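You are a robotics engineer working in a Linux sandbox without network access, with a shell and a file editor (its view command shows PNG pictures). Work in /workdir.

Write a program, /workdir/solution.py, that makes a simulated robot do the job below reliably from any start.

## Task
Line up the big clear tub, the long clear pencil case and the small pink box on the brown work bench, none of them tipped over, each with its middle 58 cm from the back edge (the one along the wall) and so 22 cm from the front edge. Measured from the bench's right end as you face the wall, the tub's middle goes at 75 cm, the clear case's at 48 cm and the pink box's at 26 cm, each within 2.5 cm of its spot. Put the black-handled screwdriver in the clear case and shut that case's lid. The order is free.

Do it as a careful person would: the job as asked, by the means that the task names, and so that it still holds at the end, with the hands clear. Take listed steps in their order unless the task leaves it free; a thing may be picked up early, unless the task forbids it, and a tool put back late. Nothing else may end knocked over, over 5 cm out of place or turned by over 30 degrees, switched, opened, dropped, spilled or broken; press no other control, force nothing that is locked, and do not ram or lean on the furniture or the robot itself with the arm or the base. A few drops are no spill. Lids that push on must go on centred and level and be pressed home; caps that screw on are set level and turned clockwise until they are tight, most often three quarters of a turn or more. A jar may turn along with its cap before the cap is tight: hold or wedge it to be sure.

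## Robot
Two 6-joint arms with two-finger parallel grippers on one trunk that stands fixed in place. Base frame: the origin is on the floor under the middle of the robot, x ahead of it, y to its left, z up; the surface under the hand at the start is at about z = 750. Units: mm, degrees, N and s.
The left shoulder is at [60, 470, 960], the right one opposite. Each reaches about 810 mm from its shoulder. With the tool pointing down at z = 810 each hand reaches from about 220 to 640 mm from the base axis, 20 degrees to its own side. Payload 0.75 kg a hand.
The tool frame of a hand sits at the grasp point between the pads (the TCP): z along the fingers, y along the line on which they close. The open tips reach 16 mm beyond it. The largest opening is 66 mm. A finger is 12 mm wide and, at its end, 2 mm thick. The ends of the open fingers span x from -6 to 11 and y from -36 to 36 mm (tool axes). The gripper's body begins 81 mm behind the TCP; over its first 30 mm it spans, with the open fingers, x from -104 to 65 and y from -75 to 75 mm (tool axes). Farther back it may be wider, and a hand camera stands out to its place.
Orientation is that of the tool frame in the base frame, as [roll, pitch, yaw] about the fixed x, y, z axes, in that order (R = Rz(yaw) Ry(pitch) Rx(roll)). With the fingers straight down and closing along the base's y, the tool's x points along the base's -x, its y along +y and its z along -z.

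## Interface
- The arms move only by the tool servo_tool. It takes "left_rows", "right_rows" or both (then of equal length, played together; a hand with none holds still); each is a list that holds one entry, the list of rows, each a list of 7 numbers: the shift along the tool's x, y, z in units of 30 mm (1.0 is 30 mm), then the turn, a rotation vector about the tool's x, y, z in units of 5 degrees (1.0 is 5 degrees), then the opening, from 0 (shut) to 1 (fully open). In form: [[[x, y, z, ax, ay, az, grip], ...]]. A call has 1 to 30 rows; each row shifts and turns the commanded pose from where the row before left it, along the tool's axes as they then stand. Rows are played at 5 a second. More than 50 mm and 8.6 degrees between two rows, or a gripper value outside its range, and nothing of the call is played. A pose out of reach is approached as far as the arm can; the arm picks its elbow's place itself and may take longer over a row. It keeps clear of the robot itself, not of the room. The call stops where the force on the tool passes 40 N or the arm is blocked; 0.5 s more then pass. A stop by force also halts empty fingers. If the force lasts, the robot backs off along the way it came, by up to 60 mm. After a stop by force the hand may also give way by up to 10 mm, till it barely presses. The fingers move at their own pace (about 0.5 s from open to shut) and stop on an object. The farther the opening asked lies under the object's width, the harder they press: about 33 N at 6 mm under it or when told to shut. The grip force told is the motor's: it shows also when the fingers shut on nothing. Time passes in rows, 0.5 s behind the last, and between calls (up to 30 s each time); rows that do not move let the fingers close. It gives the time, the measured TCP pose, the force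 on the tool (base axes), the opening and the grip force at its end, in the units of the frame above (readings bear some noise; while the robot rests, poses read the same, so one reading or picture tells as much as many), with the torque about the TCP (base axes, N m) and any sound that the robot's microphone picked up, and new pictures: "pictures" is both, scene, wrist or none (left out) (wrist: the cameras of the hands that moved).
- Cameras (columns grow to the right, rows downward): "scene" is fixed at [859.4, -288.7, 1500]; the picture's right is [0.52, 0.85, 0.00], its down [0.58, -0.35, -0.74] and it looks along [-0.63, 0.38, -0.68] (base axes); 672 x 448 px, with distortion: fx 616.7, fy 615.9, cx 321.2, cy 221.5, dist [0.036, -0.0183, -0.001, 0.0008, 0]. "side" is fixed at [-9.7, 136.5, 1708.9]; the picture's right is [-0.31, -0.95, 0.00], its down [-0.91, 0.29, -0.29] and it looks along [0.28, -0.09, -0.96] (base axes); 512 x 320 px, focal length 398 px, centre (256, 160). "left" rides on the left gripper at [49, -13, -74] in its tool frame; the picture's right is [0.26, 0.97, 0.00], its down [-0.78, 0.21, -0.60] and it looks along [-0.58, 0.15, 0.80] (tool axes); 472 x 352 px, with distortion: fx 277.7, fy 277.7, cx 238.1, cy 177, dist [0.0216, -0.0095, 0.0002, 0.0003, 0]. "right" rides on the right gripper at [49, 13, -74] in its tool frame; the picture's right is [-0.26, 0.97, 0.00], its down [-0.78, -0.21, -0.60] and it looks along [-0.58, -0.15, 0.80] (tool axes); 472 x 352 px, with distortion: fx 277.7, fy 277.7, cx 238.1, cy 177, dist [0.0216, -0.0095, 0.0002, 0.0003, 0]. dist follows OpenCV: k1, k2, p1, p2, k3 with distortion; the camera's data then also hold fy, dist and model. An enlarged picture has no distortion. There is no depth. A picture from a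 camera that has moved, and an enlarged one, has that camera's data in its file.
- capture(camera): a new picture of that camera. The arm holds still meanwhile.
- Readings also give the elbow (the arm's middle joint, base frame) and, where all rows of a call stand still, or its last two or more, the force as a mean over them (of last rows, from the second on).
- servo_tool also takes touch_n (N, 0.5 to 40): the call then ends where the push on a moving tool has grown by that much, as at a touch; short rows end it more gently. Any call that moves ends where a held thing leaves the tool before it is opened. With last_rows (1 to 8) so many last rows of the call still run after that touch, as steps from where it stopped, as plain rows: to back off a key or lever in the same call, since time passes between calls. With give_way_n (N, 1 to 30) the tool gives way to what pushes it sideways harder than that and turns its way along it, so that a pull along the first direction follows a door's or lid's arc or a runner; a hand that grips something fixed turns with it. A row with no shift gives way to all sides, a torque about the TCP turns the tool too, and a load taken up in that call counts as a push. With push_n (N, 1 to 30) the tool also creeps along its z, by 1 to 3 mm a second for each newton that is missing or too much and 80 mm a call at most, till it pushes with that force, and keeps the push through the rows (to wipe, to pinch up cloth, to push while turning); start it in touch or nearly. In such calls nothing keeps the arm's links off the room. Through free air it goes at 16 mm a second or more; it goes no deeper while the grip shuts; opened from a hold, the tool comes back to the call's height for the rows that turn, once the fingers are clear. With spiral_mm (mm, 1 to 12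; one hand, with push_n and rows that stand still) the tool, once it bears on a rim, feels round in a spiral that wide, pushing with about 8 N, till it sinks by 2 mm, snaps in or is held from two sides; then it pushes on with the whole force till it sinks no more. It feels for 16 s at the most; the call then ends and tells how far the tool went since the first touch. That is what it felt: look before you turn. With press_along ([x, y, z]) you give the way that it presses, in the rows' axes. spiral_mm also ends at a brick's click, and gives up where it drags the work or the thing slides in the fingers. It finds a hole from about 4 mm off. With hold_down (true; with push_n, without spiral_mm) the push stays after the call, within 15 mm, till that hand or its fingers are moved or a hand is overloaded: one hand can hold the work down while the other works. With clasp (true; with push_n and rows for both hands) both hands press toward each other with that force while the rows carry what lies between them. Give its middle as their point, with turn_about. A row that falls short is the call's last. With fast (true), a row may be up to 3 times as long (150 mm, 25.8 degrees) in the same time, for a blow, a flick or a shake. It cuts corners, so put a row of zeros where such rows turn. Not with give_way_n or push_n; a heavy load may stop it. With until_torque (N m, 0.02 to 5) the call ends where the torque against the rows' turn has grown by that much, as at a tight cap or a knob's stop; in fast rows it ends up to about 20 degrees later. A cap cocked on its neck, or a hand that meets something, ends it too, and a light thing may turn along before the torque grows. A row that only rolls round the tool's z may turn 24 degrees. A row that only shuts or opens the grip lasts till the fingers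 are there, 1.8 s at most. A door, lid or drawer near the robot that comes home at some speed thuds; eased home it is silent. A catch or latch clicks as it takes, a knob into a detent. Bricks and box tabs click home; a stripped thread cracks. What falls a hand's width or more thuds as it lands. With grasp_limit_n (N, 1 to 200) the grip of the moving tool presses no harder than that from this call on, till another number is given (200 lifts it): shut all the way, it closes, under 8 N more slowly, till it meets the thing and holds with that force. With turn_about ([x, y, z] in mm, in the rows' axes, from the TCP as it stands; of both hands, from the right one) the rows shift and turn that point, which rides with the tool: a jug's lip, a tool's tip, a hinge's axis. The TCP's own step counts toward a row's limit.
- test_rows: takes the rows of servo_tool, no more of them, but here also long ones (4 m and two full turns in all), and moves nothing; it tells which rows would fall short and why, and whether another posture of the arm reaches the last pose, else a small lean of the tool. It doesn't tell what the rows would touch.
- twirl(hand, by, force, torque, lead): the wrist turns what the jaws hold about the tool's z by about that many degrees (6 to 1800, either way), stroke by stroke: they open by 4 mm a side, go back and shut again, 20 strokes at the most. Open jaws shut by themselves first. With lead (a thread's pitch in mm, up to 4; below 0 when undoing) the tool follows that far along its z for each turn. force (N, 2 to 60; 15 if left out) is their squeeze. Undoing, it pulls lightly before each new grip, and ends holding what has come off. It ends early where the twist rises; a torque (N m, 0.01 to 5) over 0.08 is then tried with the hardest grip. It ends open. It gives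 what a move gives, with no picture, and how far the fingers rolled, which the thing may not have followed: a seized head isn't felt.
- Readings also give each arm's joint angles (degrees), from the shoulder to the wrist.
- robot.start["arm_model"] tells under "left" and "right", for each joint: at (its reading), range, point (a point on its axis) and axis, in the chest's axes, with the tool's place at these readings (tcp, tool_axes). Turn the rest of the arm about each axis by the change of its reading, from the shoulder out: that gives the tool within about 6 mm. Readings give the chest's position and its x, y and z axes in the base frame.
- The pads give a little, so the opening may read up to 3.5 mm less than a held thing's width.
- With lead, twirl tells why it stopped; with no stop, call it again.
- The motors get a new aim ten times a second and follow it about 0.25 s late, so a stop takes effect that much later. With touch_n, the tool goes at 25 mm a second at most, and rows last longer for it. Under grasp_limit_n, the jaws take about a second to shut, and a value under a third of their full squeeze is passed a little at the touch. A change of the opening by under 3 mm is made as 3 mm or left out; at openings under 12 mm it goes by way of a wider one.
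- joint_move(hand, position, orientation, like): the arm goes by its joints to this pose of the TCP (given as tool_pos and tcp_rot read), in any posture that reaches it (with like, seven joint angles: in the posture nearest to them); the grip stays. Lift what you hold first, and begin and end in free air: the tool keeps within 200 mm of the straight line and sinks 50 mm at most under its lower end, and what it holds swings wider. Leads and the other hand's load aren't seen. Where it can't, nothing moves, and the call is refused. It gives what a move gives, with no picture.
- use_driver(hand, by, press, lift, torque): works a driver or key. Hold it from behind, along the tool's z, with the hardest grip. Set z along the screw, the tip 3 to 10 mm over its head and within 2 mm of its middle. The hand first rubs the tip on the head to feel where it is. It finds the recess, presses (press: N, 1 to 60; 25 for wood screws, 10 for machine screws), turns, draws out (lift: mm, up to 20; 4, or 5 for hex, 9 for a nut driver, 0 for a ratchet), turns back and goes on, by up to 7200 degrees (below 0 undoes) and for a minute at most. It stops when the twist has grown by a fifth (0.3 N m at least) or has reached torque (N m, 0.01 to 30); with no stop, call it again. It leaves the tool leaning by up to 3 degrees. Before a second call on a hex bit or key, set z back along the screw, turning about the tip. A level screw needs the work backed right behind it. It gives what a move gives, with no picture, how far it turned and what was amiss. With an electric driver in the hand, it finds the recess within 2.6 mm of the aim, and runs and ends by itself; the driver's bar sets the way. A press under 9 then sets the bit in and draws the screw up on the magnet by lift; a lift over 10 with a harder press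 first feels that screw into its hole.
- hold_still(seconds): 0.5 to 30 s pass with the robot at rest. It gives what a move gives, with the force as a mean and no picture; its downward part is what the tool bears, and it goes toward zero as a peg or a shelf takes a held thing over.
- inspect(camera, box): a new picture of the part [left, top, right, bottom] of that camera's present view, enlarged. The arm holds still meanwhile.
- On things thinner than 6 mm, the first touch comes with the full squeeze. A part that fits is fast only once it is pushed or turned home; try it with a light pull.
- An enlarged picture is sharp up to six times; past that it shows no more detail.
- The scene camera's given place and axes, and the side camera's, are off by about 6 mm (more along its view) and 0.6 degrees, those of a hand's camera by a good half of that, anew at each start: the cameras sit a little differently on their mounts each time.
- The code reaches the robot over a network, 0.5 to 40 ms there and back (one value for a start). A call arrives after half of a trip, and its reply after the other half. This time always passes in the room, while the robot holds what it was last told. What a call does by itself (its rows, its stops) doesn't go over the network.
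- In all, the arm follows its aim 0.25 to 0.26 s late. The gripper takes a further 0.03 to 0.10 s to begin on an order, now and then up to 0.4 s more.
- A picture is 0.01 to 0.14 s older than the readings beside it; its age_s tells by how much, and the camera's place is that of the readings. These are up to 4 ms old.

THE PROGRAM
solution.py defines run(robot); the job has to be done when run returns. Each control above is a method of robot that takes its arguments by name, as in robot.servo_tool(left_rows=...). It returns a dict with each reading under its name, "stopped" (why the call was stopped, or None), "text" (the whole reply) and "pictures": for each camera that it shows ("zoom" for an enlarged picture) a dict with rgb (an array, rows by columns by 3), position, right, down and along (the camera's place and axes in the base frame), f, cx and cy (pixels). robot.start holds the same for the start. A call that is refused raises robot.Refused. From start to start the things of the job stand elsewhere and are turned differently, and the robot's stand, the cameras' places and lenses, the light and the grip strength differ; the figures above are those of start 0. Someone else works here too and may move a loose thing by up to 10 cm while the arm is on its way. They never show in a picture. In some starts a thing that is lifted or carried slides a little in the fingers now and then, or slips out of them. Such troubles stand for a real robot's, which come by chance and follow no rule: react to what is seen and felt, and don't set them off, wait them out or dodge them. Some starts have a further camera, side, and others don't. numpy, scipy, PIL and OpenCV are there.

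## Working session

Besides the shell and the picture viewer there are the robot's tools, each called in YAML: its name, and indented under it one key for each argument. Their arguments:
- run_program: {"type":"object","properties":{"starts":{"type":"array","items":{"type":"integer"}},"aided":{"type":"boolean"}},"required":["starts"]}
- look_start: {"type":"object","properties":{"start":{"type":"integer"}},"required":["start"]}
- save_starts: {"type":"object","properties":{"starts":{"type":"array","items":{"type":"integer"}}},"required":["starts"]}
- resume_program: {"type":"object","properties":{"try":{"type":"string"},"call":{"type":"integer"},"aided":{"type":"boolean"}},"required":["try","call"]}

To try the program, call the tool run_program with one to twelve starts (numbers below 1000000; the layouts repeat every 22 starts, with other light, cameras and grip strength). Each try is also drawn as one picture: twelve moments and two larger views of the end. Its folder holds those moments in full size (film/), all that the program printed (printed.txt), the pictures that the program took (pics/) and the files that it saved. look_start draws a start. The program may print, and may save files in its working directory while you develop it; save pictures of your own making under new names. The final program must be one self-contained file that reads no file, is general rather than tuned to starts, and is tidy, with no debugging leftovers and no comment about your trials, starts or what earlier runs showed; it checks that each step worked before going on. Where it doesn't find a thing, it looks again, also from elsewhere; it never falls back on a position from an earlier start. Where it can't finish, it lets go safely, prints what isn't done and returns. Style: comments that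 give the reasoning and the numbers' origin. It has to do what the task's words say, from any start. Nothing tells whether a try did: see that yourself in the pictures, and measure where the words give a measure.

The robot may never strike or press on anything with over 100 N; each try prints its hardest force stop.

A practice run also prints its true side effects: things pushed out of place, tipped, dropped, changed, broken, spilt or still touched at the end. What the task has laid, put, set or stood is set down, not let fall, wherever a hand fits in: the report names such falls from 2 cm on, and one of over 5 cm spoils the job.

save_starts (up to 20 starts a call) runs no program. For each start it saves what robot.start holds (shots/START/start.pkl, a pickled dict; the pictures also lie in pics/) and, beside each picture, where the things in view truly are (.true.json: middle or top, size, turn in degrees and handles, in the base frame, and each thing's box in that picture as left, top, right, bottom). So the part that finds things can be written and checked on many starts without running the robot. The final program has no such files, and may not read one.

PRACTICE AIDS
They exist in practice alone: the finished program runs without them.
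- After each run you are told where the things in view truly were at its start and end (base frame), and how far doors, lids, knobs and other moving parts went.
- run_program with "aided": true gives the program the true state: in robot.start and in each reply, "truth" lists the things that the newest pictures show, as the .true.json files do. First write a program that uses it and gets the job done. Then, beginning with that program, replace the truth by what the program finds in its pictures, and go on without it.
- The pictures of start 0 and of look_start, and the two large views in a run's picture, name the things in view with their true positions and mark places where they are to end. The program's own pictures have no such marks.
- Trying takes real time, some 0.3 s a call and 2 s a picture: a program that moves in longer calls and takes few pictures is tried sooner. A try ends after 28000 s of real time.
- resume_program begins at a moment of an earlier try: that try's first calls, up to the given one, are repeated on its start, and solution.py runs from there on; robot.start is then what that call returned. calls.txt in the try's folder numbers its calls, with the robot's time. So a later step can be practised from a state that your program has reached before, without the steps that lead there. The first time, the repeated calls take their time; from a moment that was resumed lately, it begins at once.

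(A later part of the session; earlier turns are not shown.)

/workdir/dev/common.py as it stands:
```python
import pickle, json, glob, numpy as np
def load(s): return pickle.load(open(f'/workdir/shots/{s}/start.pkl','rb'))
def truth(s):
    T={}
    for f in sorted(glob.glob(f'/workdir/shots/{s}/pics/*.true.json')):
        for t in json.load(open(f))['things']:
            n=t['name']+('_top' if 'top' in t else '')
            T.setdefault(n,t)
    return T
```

```bash
cd /workdir; ls -R runs/004_start2 | head -50; cut -c1-260 runs/004_start2/printed.txt | head -75; head -40 runs/004_start2/calls.txt | cut -c1-200
```

```text
runs/004_start2:
calls.txt
film
film.png
log.pkl
pics
printed.txt
solution.py

runs/004_start2/film:
00_0s.png
01_0s.png
02_5s.png
03_5s.png
04_10s.png
05_10s.png
06_16s.png
07_16s.png
08_16s.png
09_16s.png
10_16s.png
11_16s.png

runs/004_start2/pics:
000_left.json
000_left.png
000_right.json
000_right.png
000_scene.json
000_scene.png
000_side.json
000_side.png
021_left.json
021_left.png
021_right.json
021_right.png
021_scene.json
021_scene.png
022_scene.json
022_scene.png
023_zoom.json
023_zoom.png
024_zoom.json
024_zoom.png
025_zoom.json
025_zoom.png
026_zoom.json
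026_zoom.png
027_side.json
027_side.png
/workdir/runs/004_start2 True 3.13.15 (main, Aug  5 2026, 12:25:43) [GCC 15.3.0] 2
['Refused', 'start']
['clear pencil case', 'work bench_top', 'screwdriver', 'clear pencil case_top', 'clear pencil case lid', 'storage tub', 'pink box', 'pink box lid', 'plush flower', 'artificial plant', 'striped plush pig', 'drive stick', 'remote control', 'radio car', 'front wh
0.8 [372.0, -190.5, 963.5] [-179.5, -0.4, -179.9] [-6.7, -5.5, -4.6] 65.9 None
1.5 [372.0, -190.5, 963.6] [-179.5, -0.4, -179.9] [-6.0, -4.4, -3.0] 65.9 None
2.2 [372.1, -190.4, 963.7] [-179.5, -0.4, -179.9] [-5.0, -4.0, -3.7] 65.9 None
t: 2.2
left_tool_pos: [271.4, 102.0, 1064.0]
left_tcp_rot: [179.3, -0.4, 179.9]
left_contact_force: [-3.2, 4.4, -3.7]
left_mean force: [-2.65, 4.66, -3.56]
left_torque: [-0.13, -0.15, 0.03]
left_finger_gap: 65.9
left_grip_force: 0.0
left_joint angles: [60.1, 13.6, 0.0, 71.4, 0.1, 95.8, 59.9]
left_elbow: [124.1, 358.8, 1238.0]
right_tool_pos: [372.1, -190.4, 963.7]
right_tcp_rot: [-179.5, -0.4, -179.9]
right_contact_force: [-5.0, -4.0, -3.7]
right_mean force: [-5.26, -4.67, -3.2]
right_torque: [0.2, -0.37, -0.01]
right_finger_gap: 65.9
right_grip_force: 0.0
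right_joint angles: [41.9, 14.0, 0.0, 90.1, 0.0, 76.6, 41.7]
right_elbow: [157.1, -382.9, 1237.1]
right joints allow a turn about the tool's z of: [130.0, -210.0]
chest position: [-0.0, -0.0, 960.0]
chest axes: [[1.0, 0.0, 0.0], [0.0, 1.0, 0.0], [0.0, 0.0, 1.0]]
dict_keys(['stopped', 'text', 't', 'left_tool_pos', 'left_tcp_rot', 'left_contact_force', 'left_mean force', 'left_torque', 'left_finger_gap', 'left_grip_force', 'left_joint angles', 'left_elbow', 'right_tool_pos', 'right_tcp_rot', 'right_contact_force', 'righ
3.0 [372.1, -217.5, 956.6] [-178.8, -1.4, -179.9] [12.4, 10.9, 1.0] 65.9 None
3.7 [371.6, -246.3, 958.2] [-179.0, -1.4, -180.0] [11.9, 9.0, 1.6] 65.9 None
4.4 [371.9, -277.3, 959.1] [-179.1, -1.5, -179.9] [11.4, 9.0, 1.5] 65.9 None
5.2 [372.1, -278.6, 941.2] [179.9, 0.1, -179.9] [1.5, 2.4, 6.2] 65.9 None
5.9 [372.6, -278.4, 911.0] [179.9, 0.2, -179.9] [0.7, 1.9, 5.4] 65.9 None
6.6 [372.6, -279.2, 881.4] [179.9, 0.2, -179.9] [1.4, 1.3, 6.2] 65.9 None
7.4 [368.5, -281.3, 895.4] [-179.1, -1.5, -179.9] [-1.3, 0.3, -9.2] 65.9 None
8.1 [369.6, -281.5, 925.1] [-179.1, -1.5, -180.0] [-0.3, 0.4, -7.7] 65.9 None
8.8 [370.2, -281.0, 954.7] [-179.1, -1.5, -179.9] [-0.3, 0.5, -7.5] 65.9 None
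9.6 [371.4, -279.7, 956.9] [-179.3, -1.3, -179.9] [-2.7, -1.4, -7.8] 65.9 None
10.3 [371.7, -276.4, 959.1] [-179.5, -0.9, -179.9] [-3.7, -2.4, -6.6] 65.9 None
11.2 [370.9, -273.2, 960.2] [-179.6, -0.8, -179.9] [-4.2, -4.1, -7.2] 65.9 None
11.9 [370.8, -270.6, 961.9] [-179.6, -0.6, -179.9] [-6.6, -5.9, -4.6] 65.9 None
12.6 [370.7, -267.6, 963.9] [-179.8, -0.4, -179.9] [-8.8, -6.7, -4.4] 65.9 None
14.1 [371.5, -267.1, 964.7] [-179.9, -0.3, -179.9] [-8.7, -7.4, -4.0] 65.9 None
16.1 [370.1, -576.5, 965.0] [179.5, -0.2, -179.9] [-10.9, 4.6, -5.4] 65.9 None
16.1 [275.9, 414.5, 1066.6] [-180.0, -0.7, 179.7] [11.3, -3.9, 6.0] 65.9 None
t: 16.1
left_tool_pos: [275.9, 414.5, 1066.6]
left_tcp_rot: [-180.0, -0.7, 179.7]
left_contact_force: [11.3, -3.9, 6.0]
left_torque: [-0.06, -0.39, 0.02]
left_finger_gap: 65.9
left_grip_force: 0.0
left_joint angles: [14.2, -25.3, 0.0, 113.5, 0.2, 92.6, 13.9]
left_elbow: [-12.0, 488.1, 1257.0]
right_tool_pos: [370.1, -576.5, 965.0]
right_tcp_rot: [179.5, -0.2, -179.9]
right_contact_force: [-10.9, 4.6, -5.4]
right_torque: [-0.09, -0.31, -0.04]
right_finger_gap: 65.9
right_grip_force: 0.1
right_joint angles: [-19.2, -2.7, 0.0, 111.6, 0.4, 71.4, -19.5]
right_elbow: [103.1, -485.0, 1262.0]
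left joints allow a turn about the tool's z of: [180.0, -160.0]
right joints allow a turn about the tool's z of: [190.0, -150.0]
chest position: [-0.0, -0.0, 960.0]
chest axes: [[1.0, 0.0, 0.0], [0.0, 1.0, 0.0], [0.0, 0.0, 1.0]]
['scene', 'right', 'left']
[253, 185, 449, 322] {'position': array([ -74.2, -366.9, 1505.5]), 'right': array([ 0.7397, -0.673 ,  0.    ]), 'down': array([-0.5326, -0.5854, -0.6113]), 'along': array([ 0.4114,  0.4521, -0.7914]), 'f': 1905.1, 'cx': 239.0, 'cy': 119.3, 'age_s': 0.069, 'rgb
[399, 315, 554, 424] {'position': array([ -74.2, -366.9, 1505.5]), 'right': array([ 0.7397, -0.673 ,  0.    ]), 'down': array([-0.5326, -0.5854, -0.6113]), 'along': array([ 0.4114,  0.4521, -0.7914]), 'f': 2398.2, 'cx': -299.1, 'cy': -383.3, 'age_s': 0.099, 'r
[244, 13, 447, 154] {'position': array([ -74.2, -366.9, 1505.5]), 'right': array([ 0.7397, -0.673 ,  0.    ]), 'down': array([-0.5326, -0.5854, -0.6113]), 'along': array([ 0.4114,  0.4521, -0.7914]), 'f': 1862.1, 'cx': 258.8, 'cy': 663.1, 'age_s': 0.072, 'rgb'
[228, 163, 337, 239] {'position': array([ -74.2, -366.9, 1505.5]), 'right': array([ 0.7397, -0.673 ,  0.    ]), 'down': array([-0.5326, -0.5854, -0.6113]), 'along': array([ 0.4114,  0.4521, -0.7914]), 'f': 3434.3, 'cx': 563.8, 'cy': 344.8, 'age_s': 0.102, 'rgb
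[210, 127, 310, 196] {'position': array([ 531. ,  172.5, 1685.9]), 'right': array([-0.6803,  0.7329,  0.    ]), 'down': array([ 0.693 ,  0.6433, -0.3254]), 'along': array([-0.2385, -0.2214, -0.9456]), 'f': 1506.5, 'cx': 237.4, 'cy': 153.0, 'age_s': 0.123, 'rgb
[170, 86, 238, 133] {'position': array([ 531. ,  172.5, 1685.9]), 'right': array([-0.6803,  0.7329,  0.    ]), 'down': array([ 0.693 ,  0.6433, -0.3254]), 'along': array([-0.2385, -0.2214, -0.9456]), 'f': 2211.6, 'cx': 610.0, 'cy': 503.8, 'age_s': 0.097, 'rgb'
[203, 239, 342, 320] {'position': array([ 531. ,  172.5, 1685.9]), 'right': array([-0.6803,  0.7329,  0.    ]), 'down': array([ 0.693 ,  0.6433, -0.3254]), 'along': array([-0.2385, -0.2214, -0.9456]), 'f': 1196.5, 'cx': 195.2, 'cy': -269.4, 'age_s': 0.127, 'rg
1 0.8 s servo_tool
2 1.5 s servo_tool
3 2.2 s servo_tool
4 3.0 s servo_tool
5 3.7 s servo_tool
6 4.4 s servo_tool
7 5.2 s servo_tool
8 5.9 s servo_tool
9 6.6 s servo_tool
10 7.4 s servo_tool
11 8.1 s servo_tool
12 8.8 s servo_tool
13 9.6 s servo_tool
14 10.3 s servo_tool
15 11.2 s servo_tool
16 11.9 s servo_tool
17 12.6 s servo_tool
18 14.1 s hold_still
19 16.1 s servo_tool
20 16.1 s capture
21 16.2 s inspect
22 16.2 s inspect
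23 16.2 s inspect
24 16.3 s inspect
25 16.3 s capture
26 16.3 s inspect
27 16.4 s inspect
28 16.4 s inspect
29 16.4 s inspect
30 16.4 s test_rows
```

```bash
cd /workdir; python3 - <<'E'
import pickle,cv2,numpy as np
L=pickle.load(open('runs/004_start2/log.pkl','rb'))
z=[r['pictures']['zoom']['rgb'][:,:,::-1] for r in L if 'zoom' in r['pictures']]
print([a.shape for a in z])
cv2.imwrite('dev/a.jpg',np.vstack([np.hstack(z[:2]),np.hstack(z[2:4])]),[1,92])
cv2.imwrite('dev/b.jpg',np.vstack([np.hstack(z[4:6]),np.hstack(z[6:8])]),[1,92])
E
```

```text
[(448, 672, 3), (448, 672, 3), (448, 672, 3), (448, 672, 3), (320, 512, 3), (320, 512, 3), (320, 512, 3), (320, 512, 3)]
```

View /workdir/dev/a.jpg

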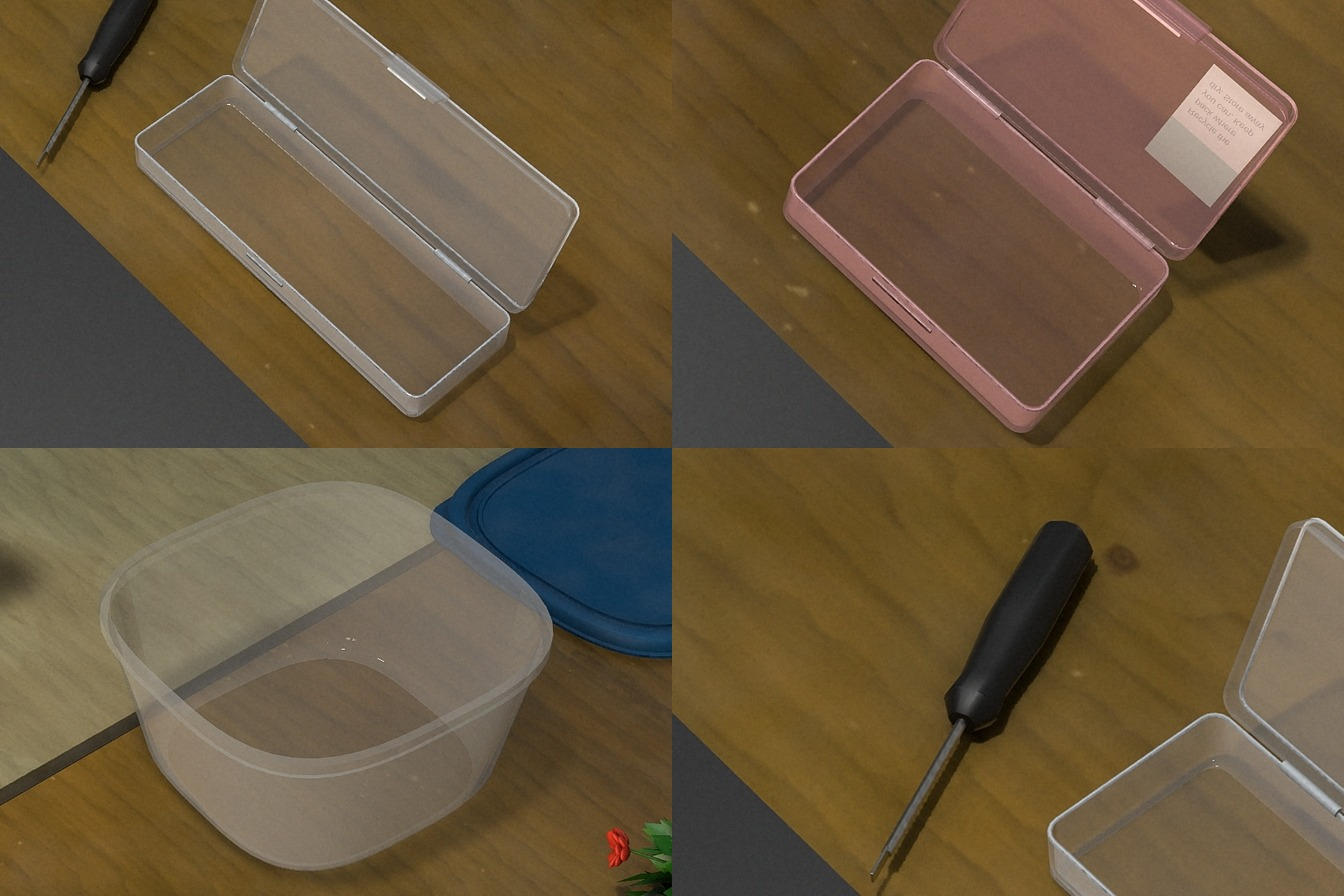

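View /workdir/dev/b.jpg

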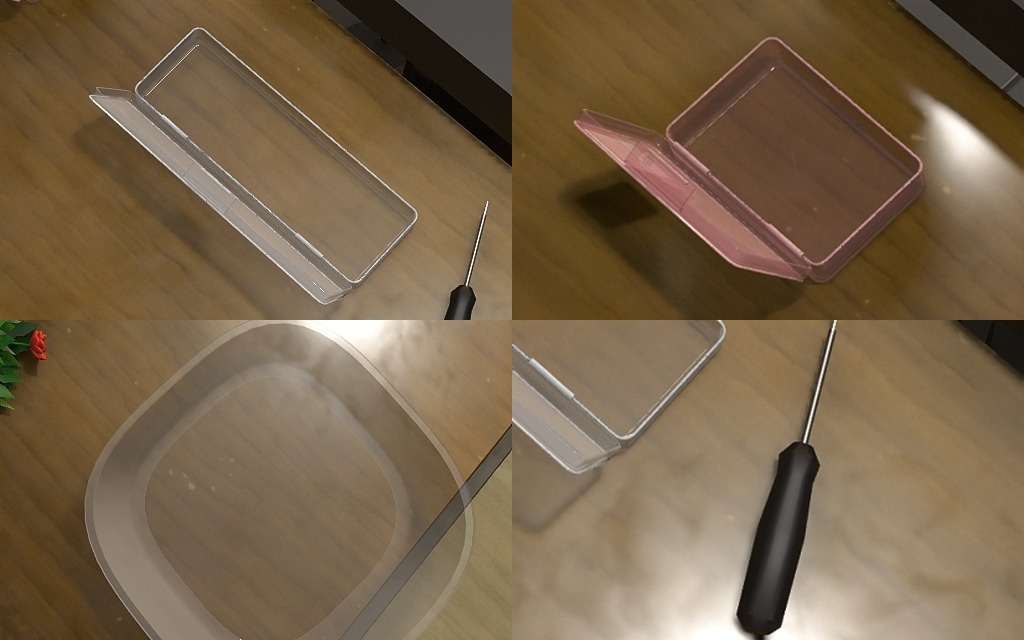

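```bash
cd /workdir; cat >> dev/common.py <<'E'
import cv2
def proj(p,X):
    d=np.asarray(X,float)-p['position']
    z=d@p['along']; x=(d@p['right'])/z; y=(d@p['down'])/z
    if 'dist' in p:
        k1,k2,p1,p2,k3=p['dist']; r2=x*x+y*y; g=1+k1*r2+k2*r2*r2+k3*r2**3
        x,y=x*g+2*p1*x*y+p2*(r2+2*x*x), y*g+p1*(r2+2*y*y)+2*p2*x*y
    return np.stack([p['cx']+p['f']*x,p['cy']+p.get('fy',p['f'])*y],-1)
def rect(p,o,u,v,a,b,s=3,grid=10):
    A,B=np.meshgrid(np.arange(a[0],a[1],1/s),np.arange(b[0],b[1],1/s))
    X=np.array(o,float)+A[...,None]*np.array(u,float)+B[...,None]*np.array(v,float)
    q=proj(p,X).astype(np.float32)
    im=cv2.remap(p['rgb'][:,:,::-1].copy(),q[...,0],q[...,1],cv2.INTER_CUBIC)
    im=cv2.convertScaleAbs(im,alpha=1.4)
    if grid:
        for x in np.arange(np.ceil(a[0]/grid)*grid,a[1],grid):
            for y in np.arange(np.ceil(b[0]/grid)*grid,b[1],grid):
                cv2.circle(im,(int(round((x-a[0])*s)),int(round((y-b[0])*s))),2 if (x%50==0 and y%50==0) else 0,(0,255,0),-1)
    return im
def tile(ims,n):
    h=max(i.shape[0] for i in ims); w=max(i.shape[1] for i in ims)
    ims=[cv2.copyMakeBorder(i,0,h-i.shape[0],0,w-i.shape[1],0) for i in ims]
    while len(ims)%n: ims.append(np.zeros_like(ims[0]))
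    return np.vstack([np.hstack(ims[i:i+n]) for i in range(0,len(ims),n)])
E
python3 - <<'E'
import sys; sys.path.insert(0,'/workdir/dev')
from common import *
L=pickle.load(open('runs/004_start2/log.pkl','rb'))
z=[r['pictures']['zoom'] for r in L if 'zoom' in r['pictures']]
ims=[rect(z[4],[282,-27,770],[0,-1,0],[-1,0,0],(-120,120),(-60,60)),
rect(z[0],[315,-27,770],[0,-1,0],[-np.sin(np.radians(25)),0,-np.cos(np.radians(25))],(-120,120),(-100,20)),
rect(z[5],[275,-272,772],[0,-1,0],[-1,0,0],(-120,120),(-60,60)),
rect(z[7],[273,124,758],[np.cos(np.radians(-154)),np.sin(np.radians(-154)),0],[np.sin(np.radians(-154)),-np.cos(np.radians(-154)),0],(-120,120),(-60,60)),
]
cv2.imwrite('dev/a.png',tile(ims,2))
E
```

```text
(no output)
```

View /workdir/dev/a.png

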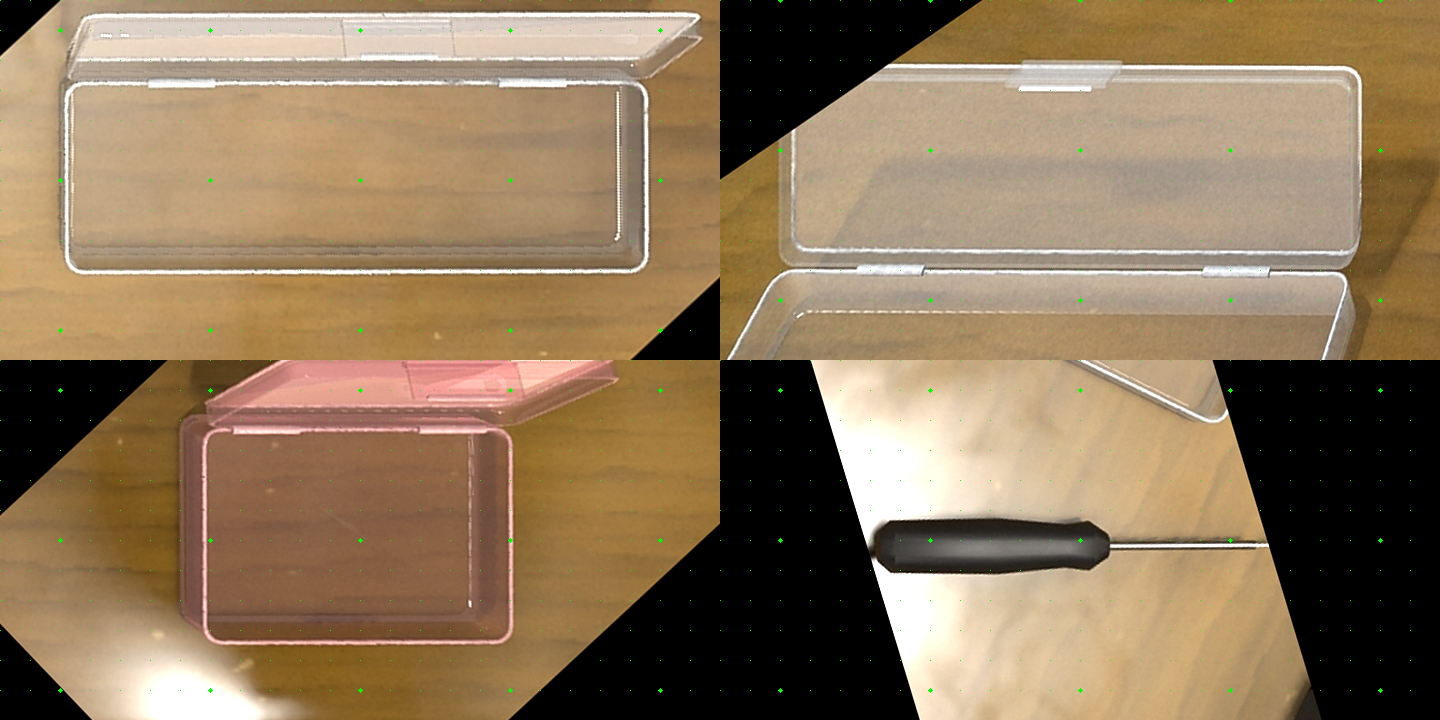

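```bash
cd /workdir; cat > dev/mot.py <<'E'
import numpy as np, pickle
from scipy.spatial.transform import Rotation as Rot
def Rof(r): return Rot.from_euler('xyz',r,degrees=True).as_matrix()
def att(heading,tilt=0,lean=0):
    # lean: about the heading axis
    return Rot.from_euler('ZXY',[heading,lean,-tilt],degrees=True).as_matrix()@np.diag([-1.,1,-1])
class Bot:
    def __init__(s,robot):
        s.r=robot; s.last=robot.start; s.grip={'left':1.,'right':1.}; s.T={}; s.log=[]; s.upd(robot.start)
    def upd(s,r):
        if 'left_tool_pos' in r: s.last=r
        for t in r.get('truth',[]): s.T[t['name']+('_top' if 'top' in t else '')]=t
        return r
    def pose(s,h): return np.array(s.last[h+'_tool_pos']),Rof(s.last[h+'_tcp_rot'])
    def rows(s,h,p1,R1,grip=None,step=35,astep=7):
        p0,R0=s.pose(h); p1=np.array(p1,float)
        rv=Rot.from_matrix(R0.T@R1).as_rotvec(degrees=True)
        n=int(max(1,np.ceil(np.linalg.norm(p1-p0)/step),np.ceil(np.linalg.norm(rv)/astep)))
        if grip is not None: s.grip[h]=grip/66
        out=[]
        for i in range(n):
            R=R0@Rot.from_rotvec(rv*i/n,degrees=True).as_matrix()
            out.append([*map(float,R.T@(p1-p0)/n/30),*map(float,rv/n/5),s.grip[h]])
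        return out
    def move(s,h,p,R,grip=None,step=35,fix=0,tag='',**kw):
        rows=s.rows(h,p,R,grip,step)
        while rows:
            r=s.upd(s.r.servo_tool(**{h+'_rows':[rows[:30]]},**kw)); rows=rows[30:]
            if r['stopped']: print('STOP',r['stopped']); break
        for i in range(fix):
            if r['stopped'] or np.linalg.norm(s.pose(h)[0]-p)<1.5: break
            r=s.upd(s.r.servo_tool(**{h+'_rows':[s.rows(h,p,R)]}))
        s.show(h,tag,p)
        return r
    def show(s,h,tag='',p=None):
        r=s.last
        print(f"{r['t']:.1f} {h} {tag}",r[h+'_tool_pos'],'' if p is None else np.round(np.array(r[h+'_tool_pos'])-p,1),r[h+'_tcp_rot'],'F',r[h+'_contact_force'],'gap',r[h+'_finger_gap'],r[h+'_grip_force'],[l for l in r['text'].split('\n') if 'sound' in l or 'heard' in l])
    def jaws(s,h,gap,**kw):
        s.grip[h]=gap/66
        r=s.upd(s.r.servo_tool(**{h+'_rows':[[[0,0,0,0,0,0,gap/66]]]},**kw)); s.show(h,'jaws'); return r
    def snap(s,cam,tag):
        r=s.upd(s.r.capture(camera=cam))
        s.log.append(dict(tag=tag,cam=cam,pic=r['pictures'][cam],state={k:v for k,v in s.last.items() if k not in('pictures','truth','text')},T=dict(s.T)))
        return r['pictures'][cam]
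    def zoom(s,cam,c,w,tag):
        p=s.r.start['pictures'][cam]
        d=np.array(c,float)-p['position']; z=d@p['along']; u=np.array([p['cx']+p['f']*(d@p['right'])/z,p['cy']+p['f']*(d@p['down'])/z])
        k=w*p['f']/z; H,W=p['rgb'].shape[:2]
        box=[max(0,int(u[0]-k)),max(0,int(u[1]-k*H/W)),min(W,int(u[0]+k)),min(H,int(u[1]+k*H/W))]
        try: r=s.upd(s.r.inspect(camera=cam,box=box))
        except s.r.Refused as e: print('ref',e); return
        s.log.append(dict(tag=tag,cam=cam+'_zoom',pic=r['pictures']['zoom'],state={k:v for k,v in s.last.items() if k not in('pictures','truth','text')},T=dict(s.T)))
    def save(s): pickle.dump(s.log,open('log.pkl','wb'))
    def c(s,n): return np.array(s.T[n]['centre'])
E
cat > solution.py <<'E'
import sys; sys.path.insert(0,'/workdir/dev')
from mot import *
def run(robot):
    b=Bot(robot)
    b.move('left',[250,520,1080],att(0)); b.move('right',[250,-520,1080],att(0))
    for cam in ('scene','side'):
        if cam not in robot.start['pictures']: continue
        b.snap(cam,'park')
        for n,w in (('clear pencil case',190),('pink box',170),('storage tub',240),('screwdriver',150)): b.zoom(cam,b.c(n)+[15,0,15],w,n)
    case=b.c('clear pencil case'); pink=b.c('pink box'); tub=b.c('storage tub'); sd=b.c('screwdriver')
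    h='right'
    for i,(p,R) in enumerate([(pink+[0,-60,260],att(0,-15)),(pink+[0,-60,260],att(90,-10)),(pink+[-36,-30,130],att(90,0)),(pink+[-36,-20,70],att(90,10)),(pink+[-36,-20,130],att(90,10)),(pink+[-36,-20,130],att(0,0)),
        (case+[0,-60,260],att(45,0)),(case+[-32,-100,160],att(90,0)),(case+[-32,-70,100],att(90,15)),(case+[-32,-60,50],att(90,15)),(case+[-32,-60,130],att(90,15)),(case+[-32,-60,130],att(0,0))]):
        b.move(h,p,R,fix=2,tag=str(i)); b.snap(h,f'r{i}')
    b.move('right',[250,-520,1080],att(0))
    h='left'
    for i,(p,R) in enumerate([(tub+[-150,0,280],att(0,0)),(tub+[-105,40,200],att(-90,0)),(tub+[-105,0,110],att(-90,0)),(sd+[0,60,260],att(-90,0)),(sd+[0,30,130],att(-90,0)),
        (case+[0,120,200],att(-90,0)),(case+[0,40,130],att(-90,25)),(case+[0,40,60],att(-90,25)),(case+[0,40,130],att(-90,25))]):
        b.move(h,p,R,fix=2,tag=str(i)); b.snap(h,f'l{i}')
    b.save()
E
```

```text
(no output)
```

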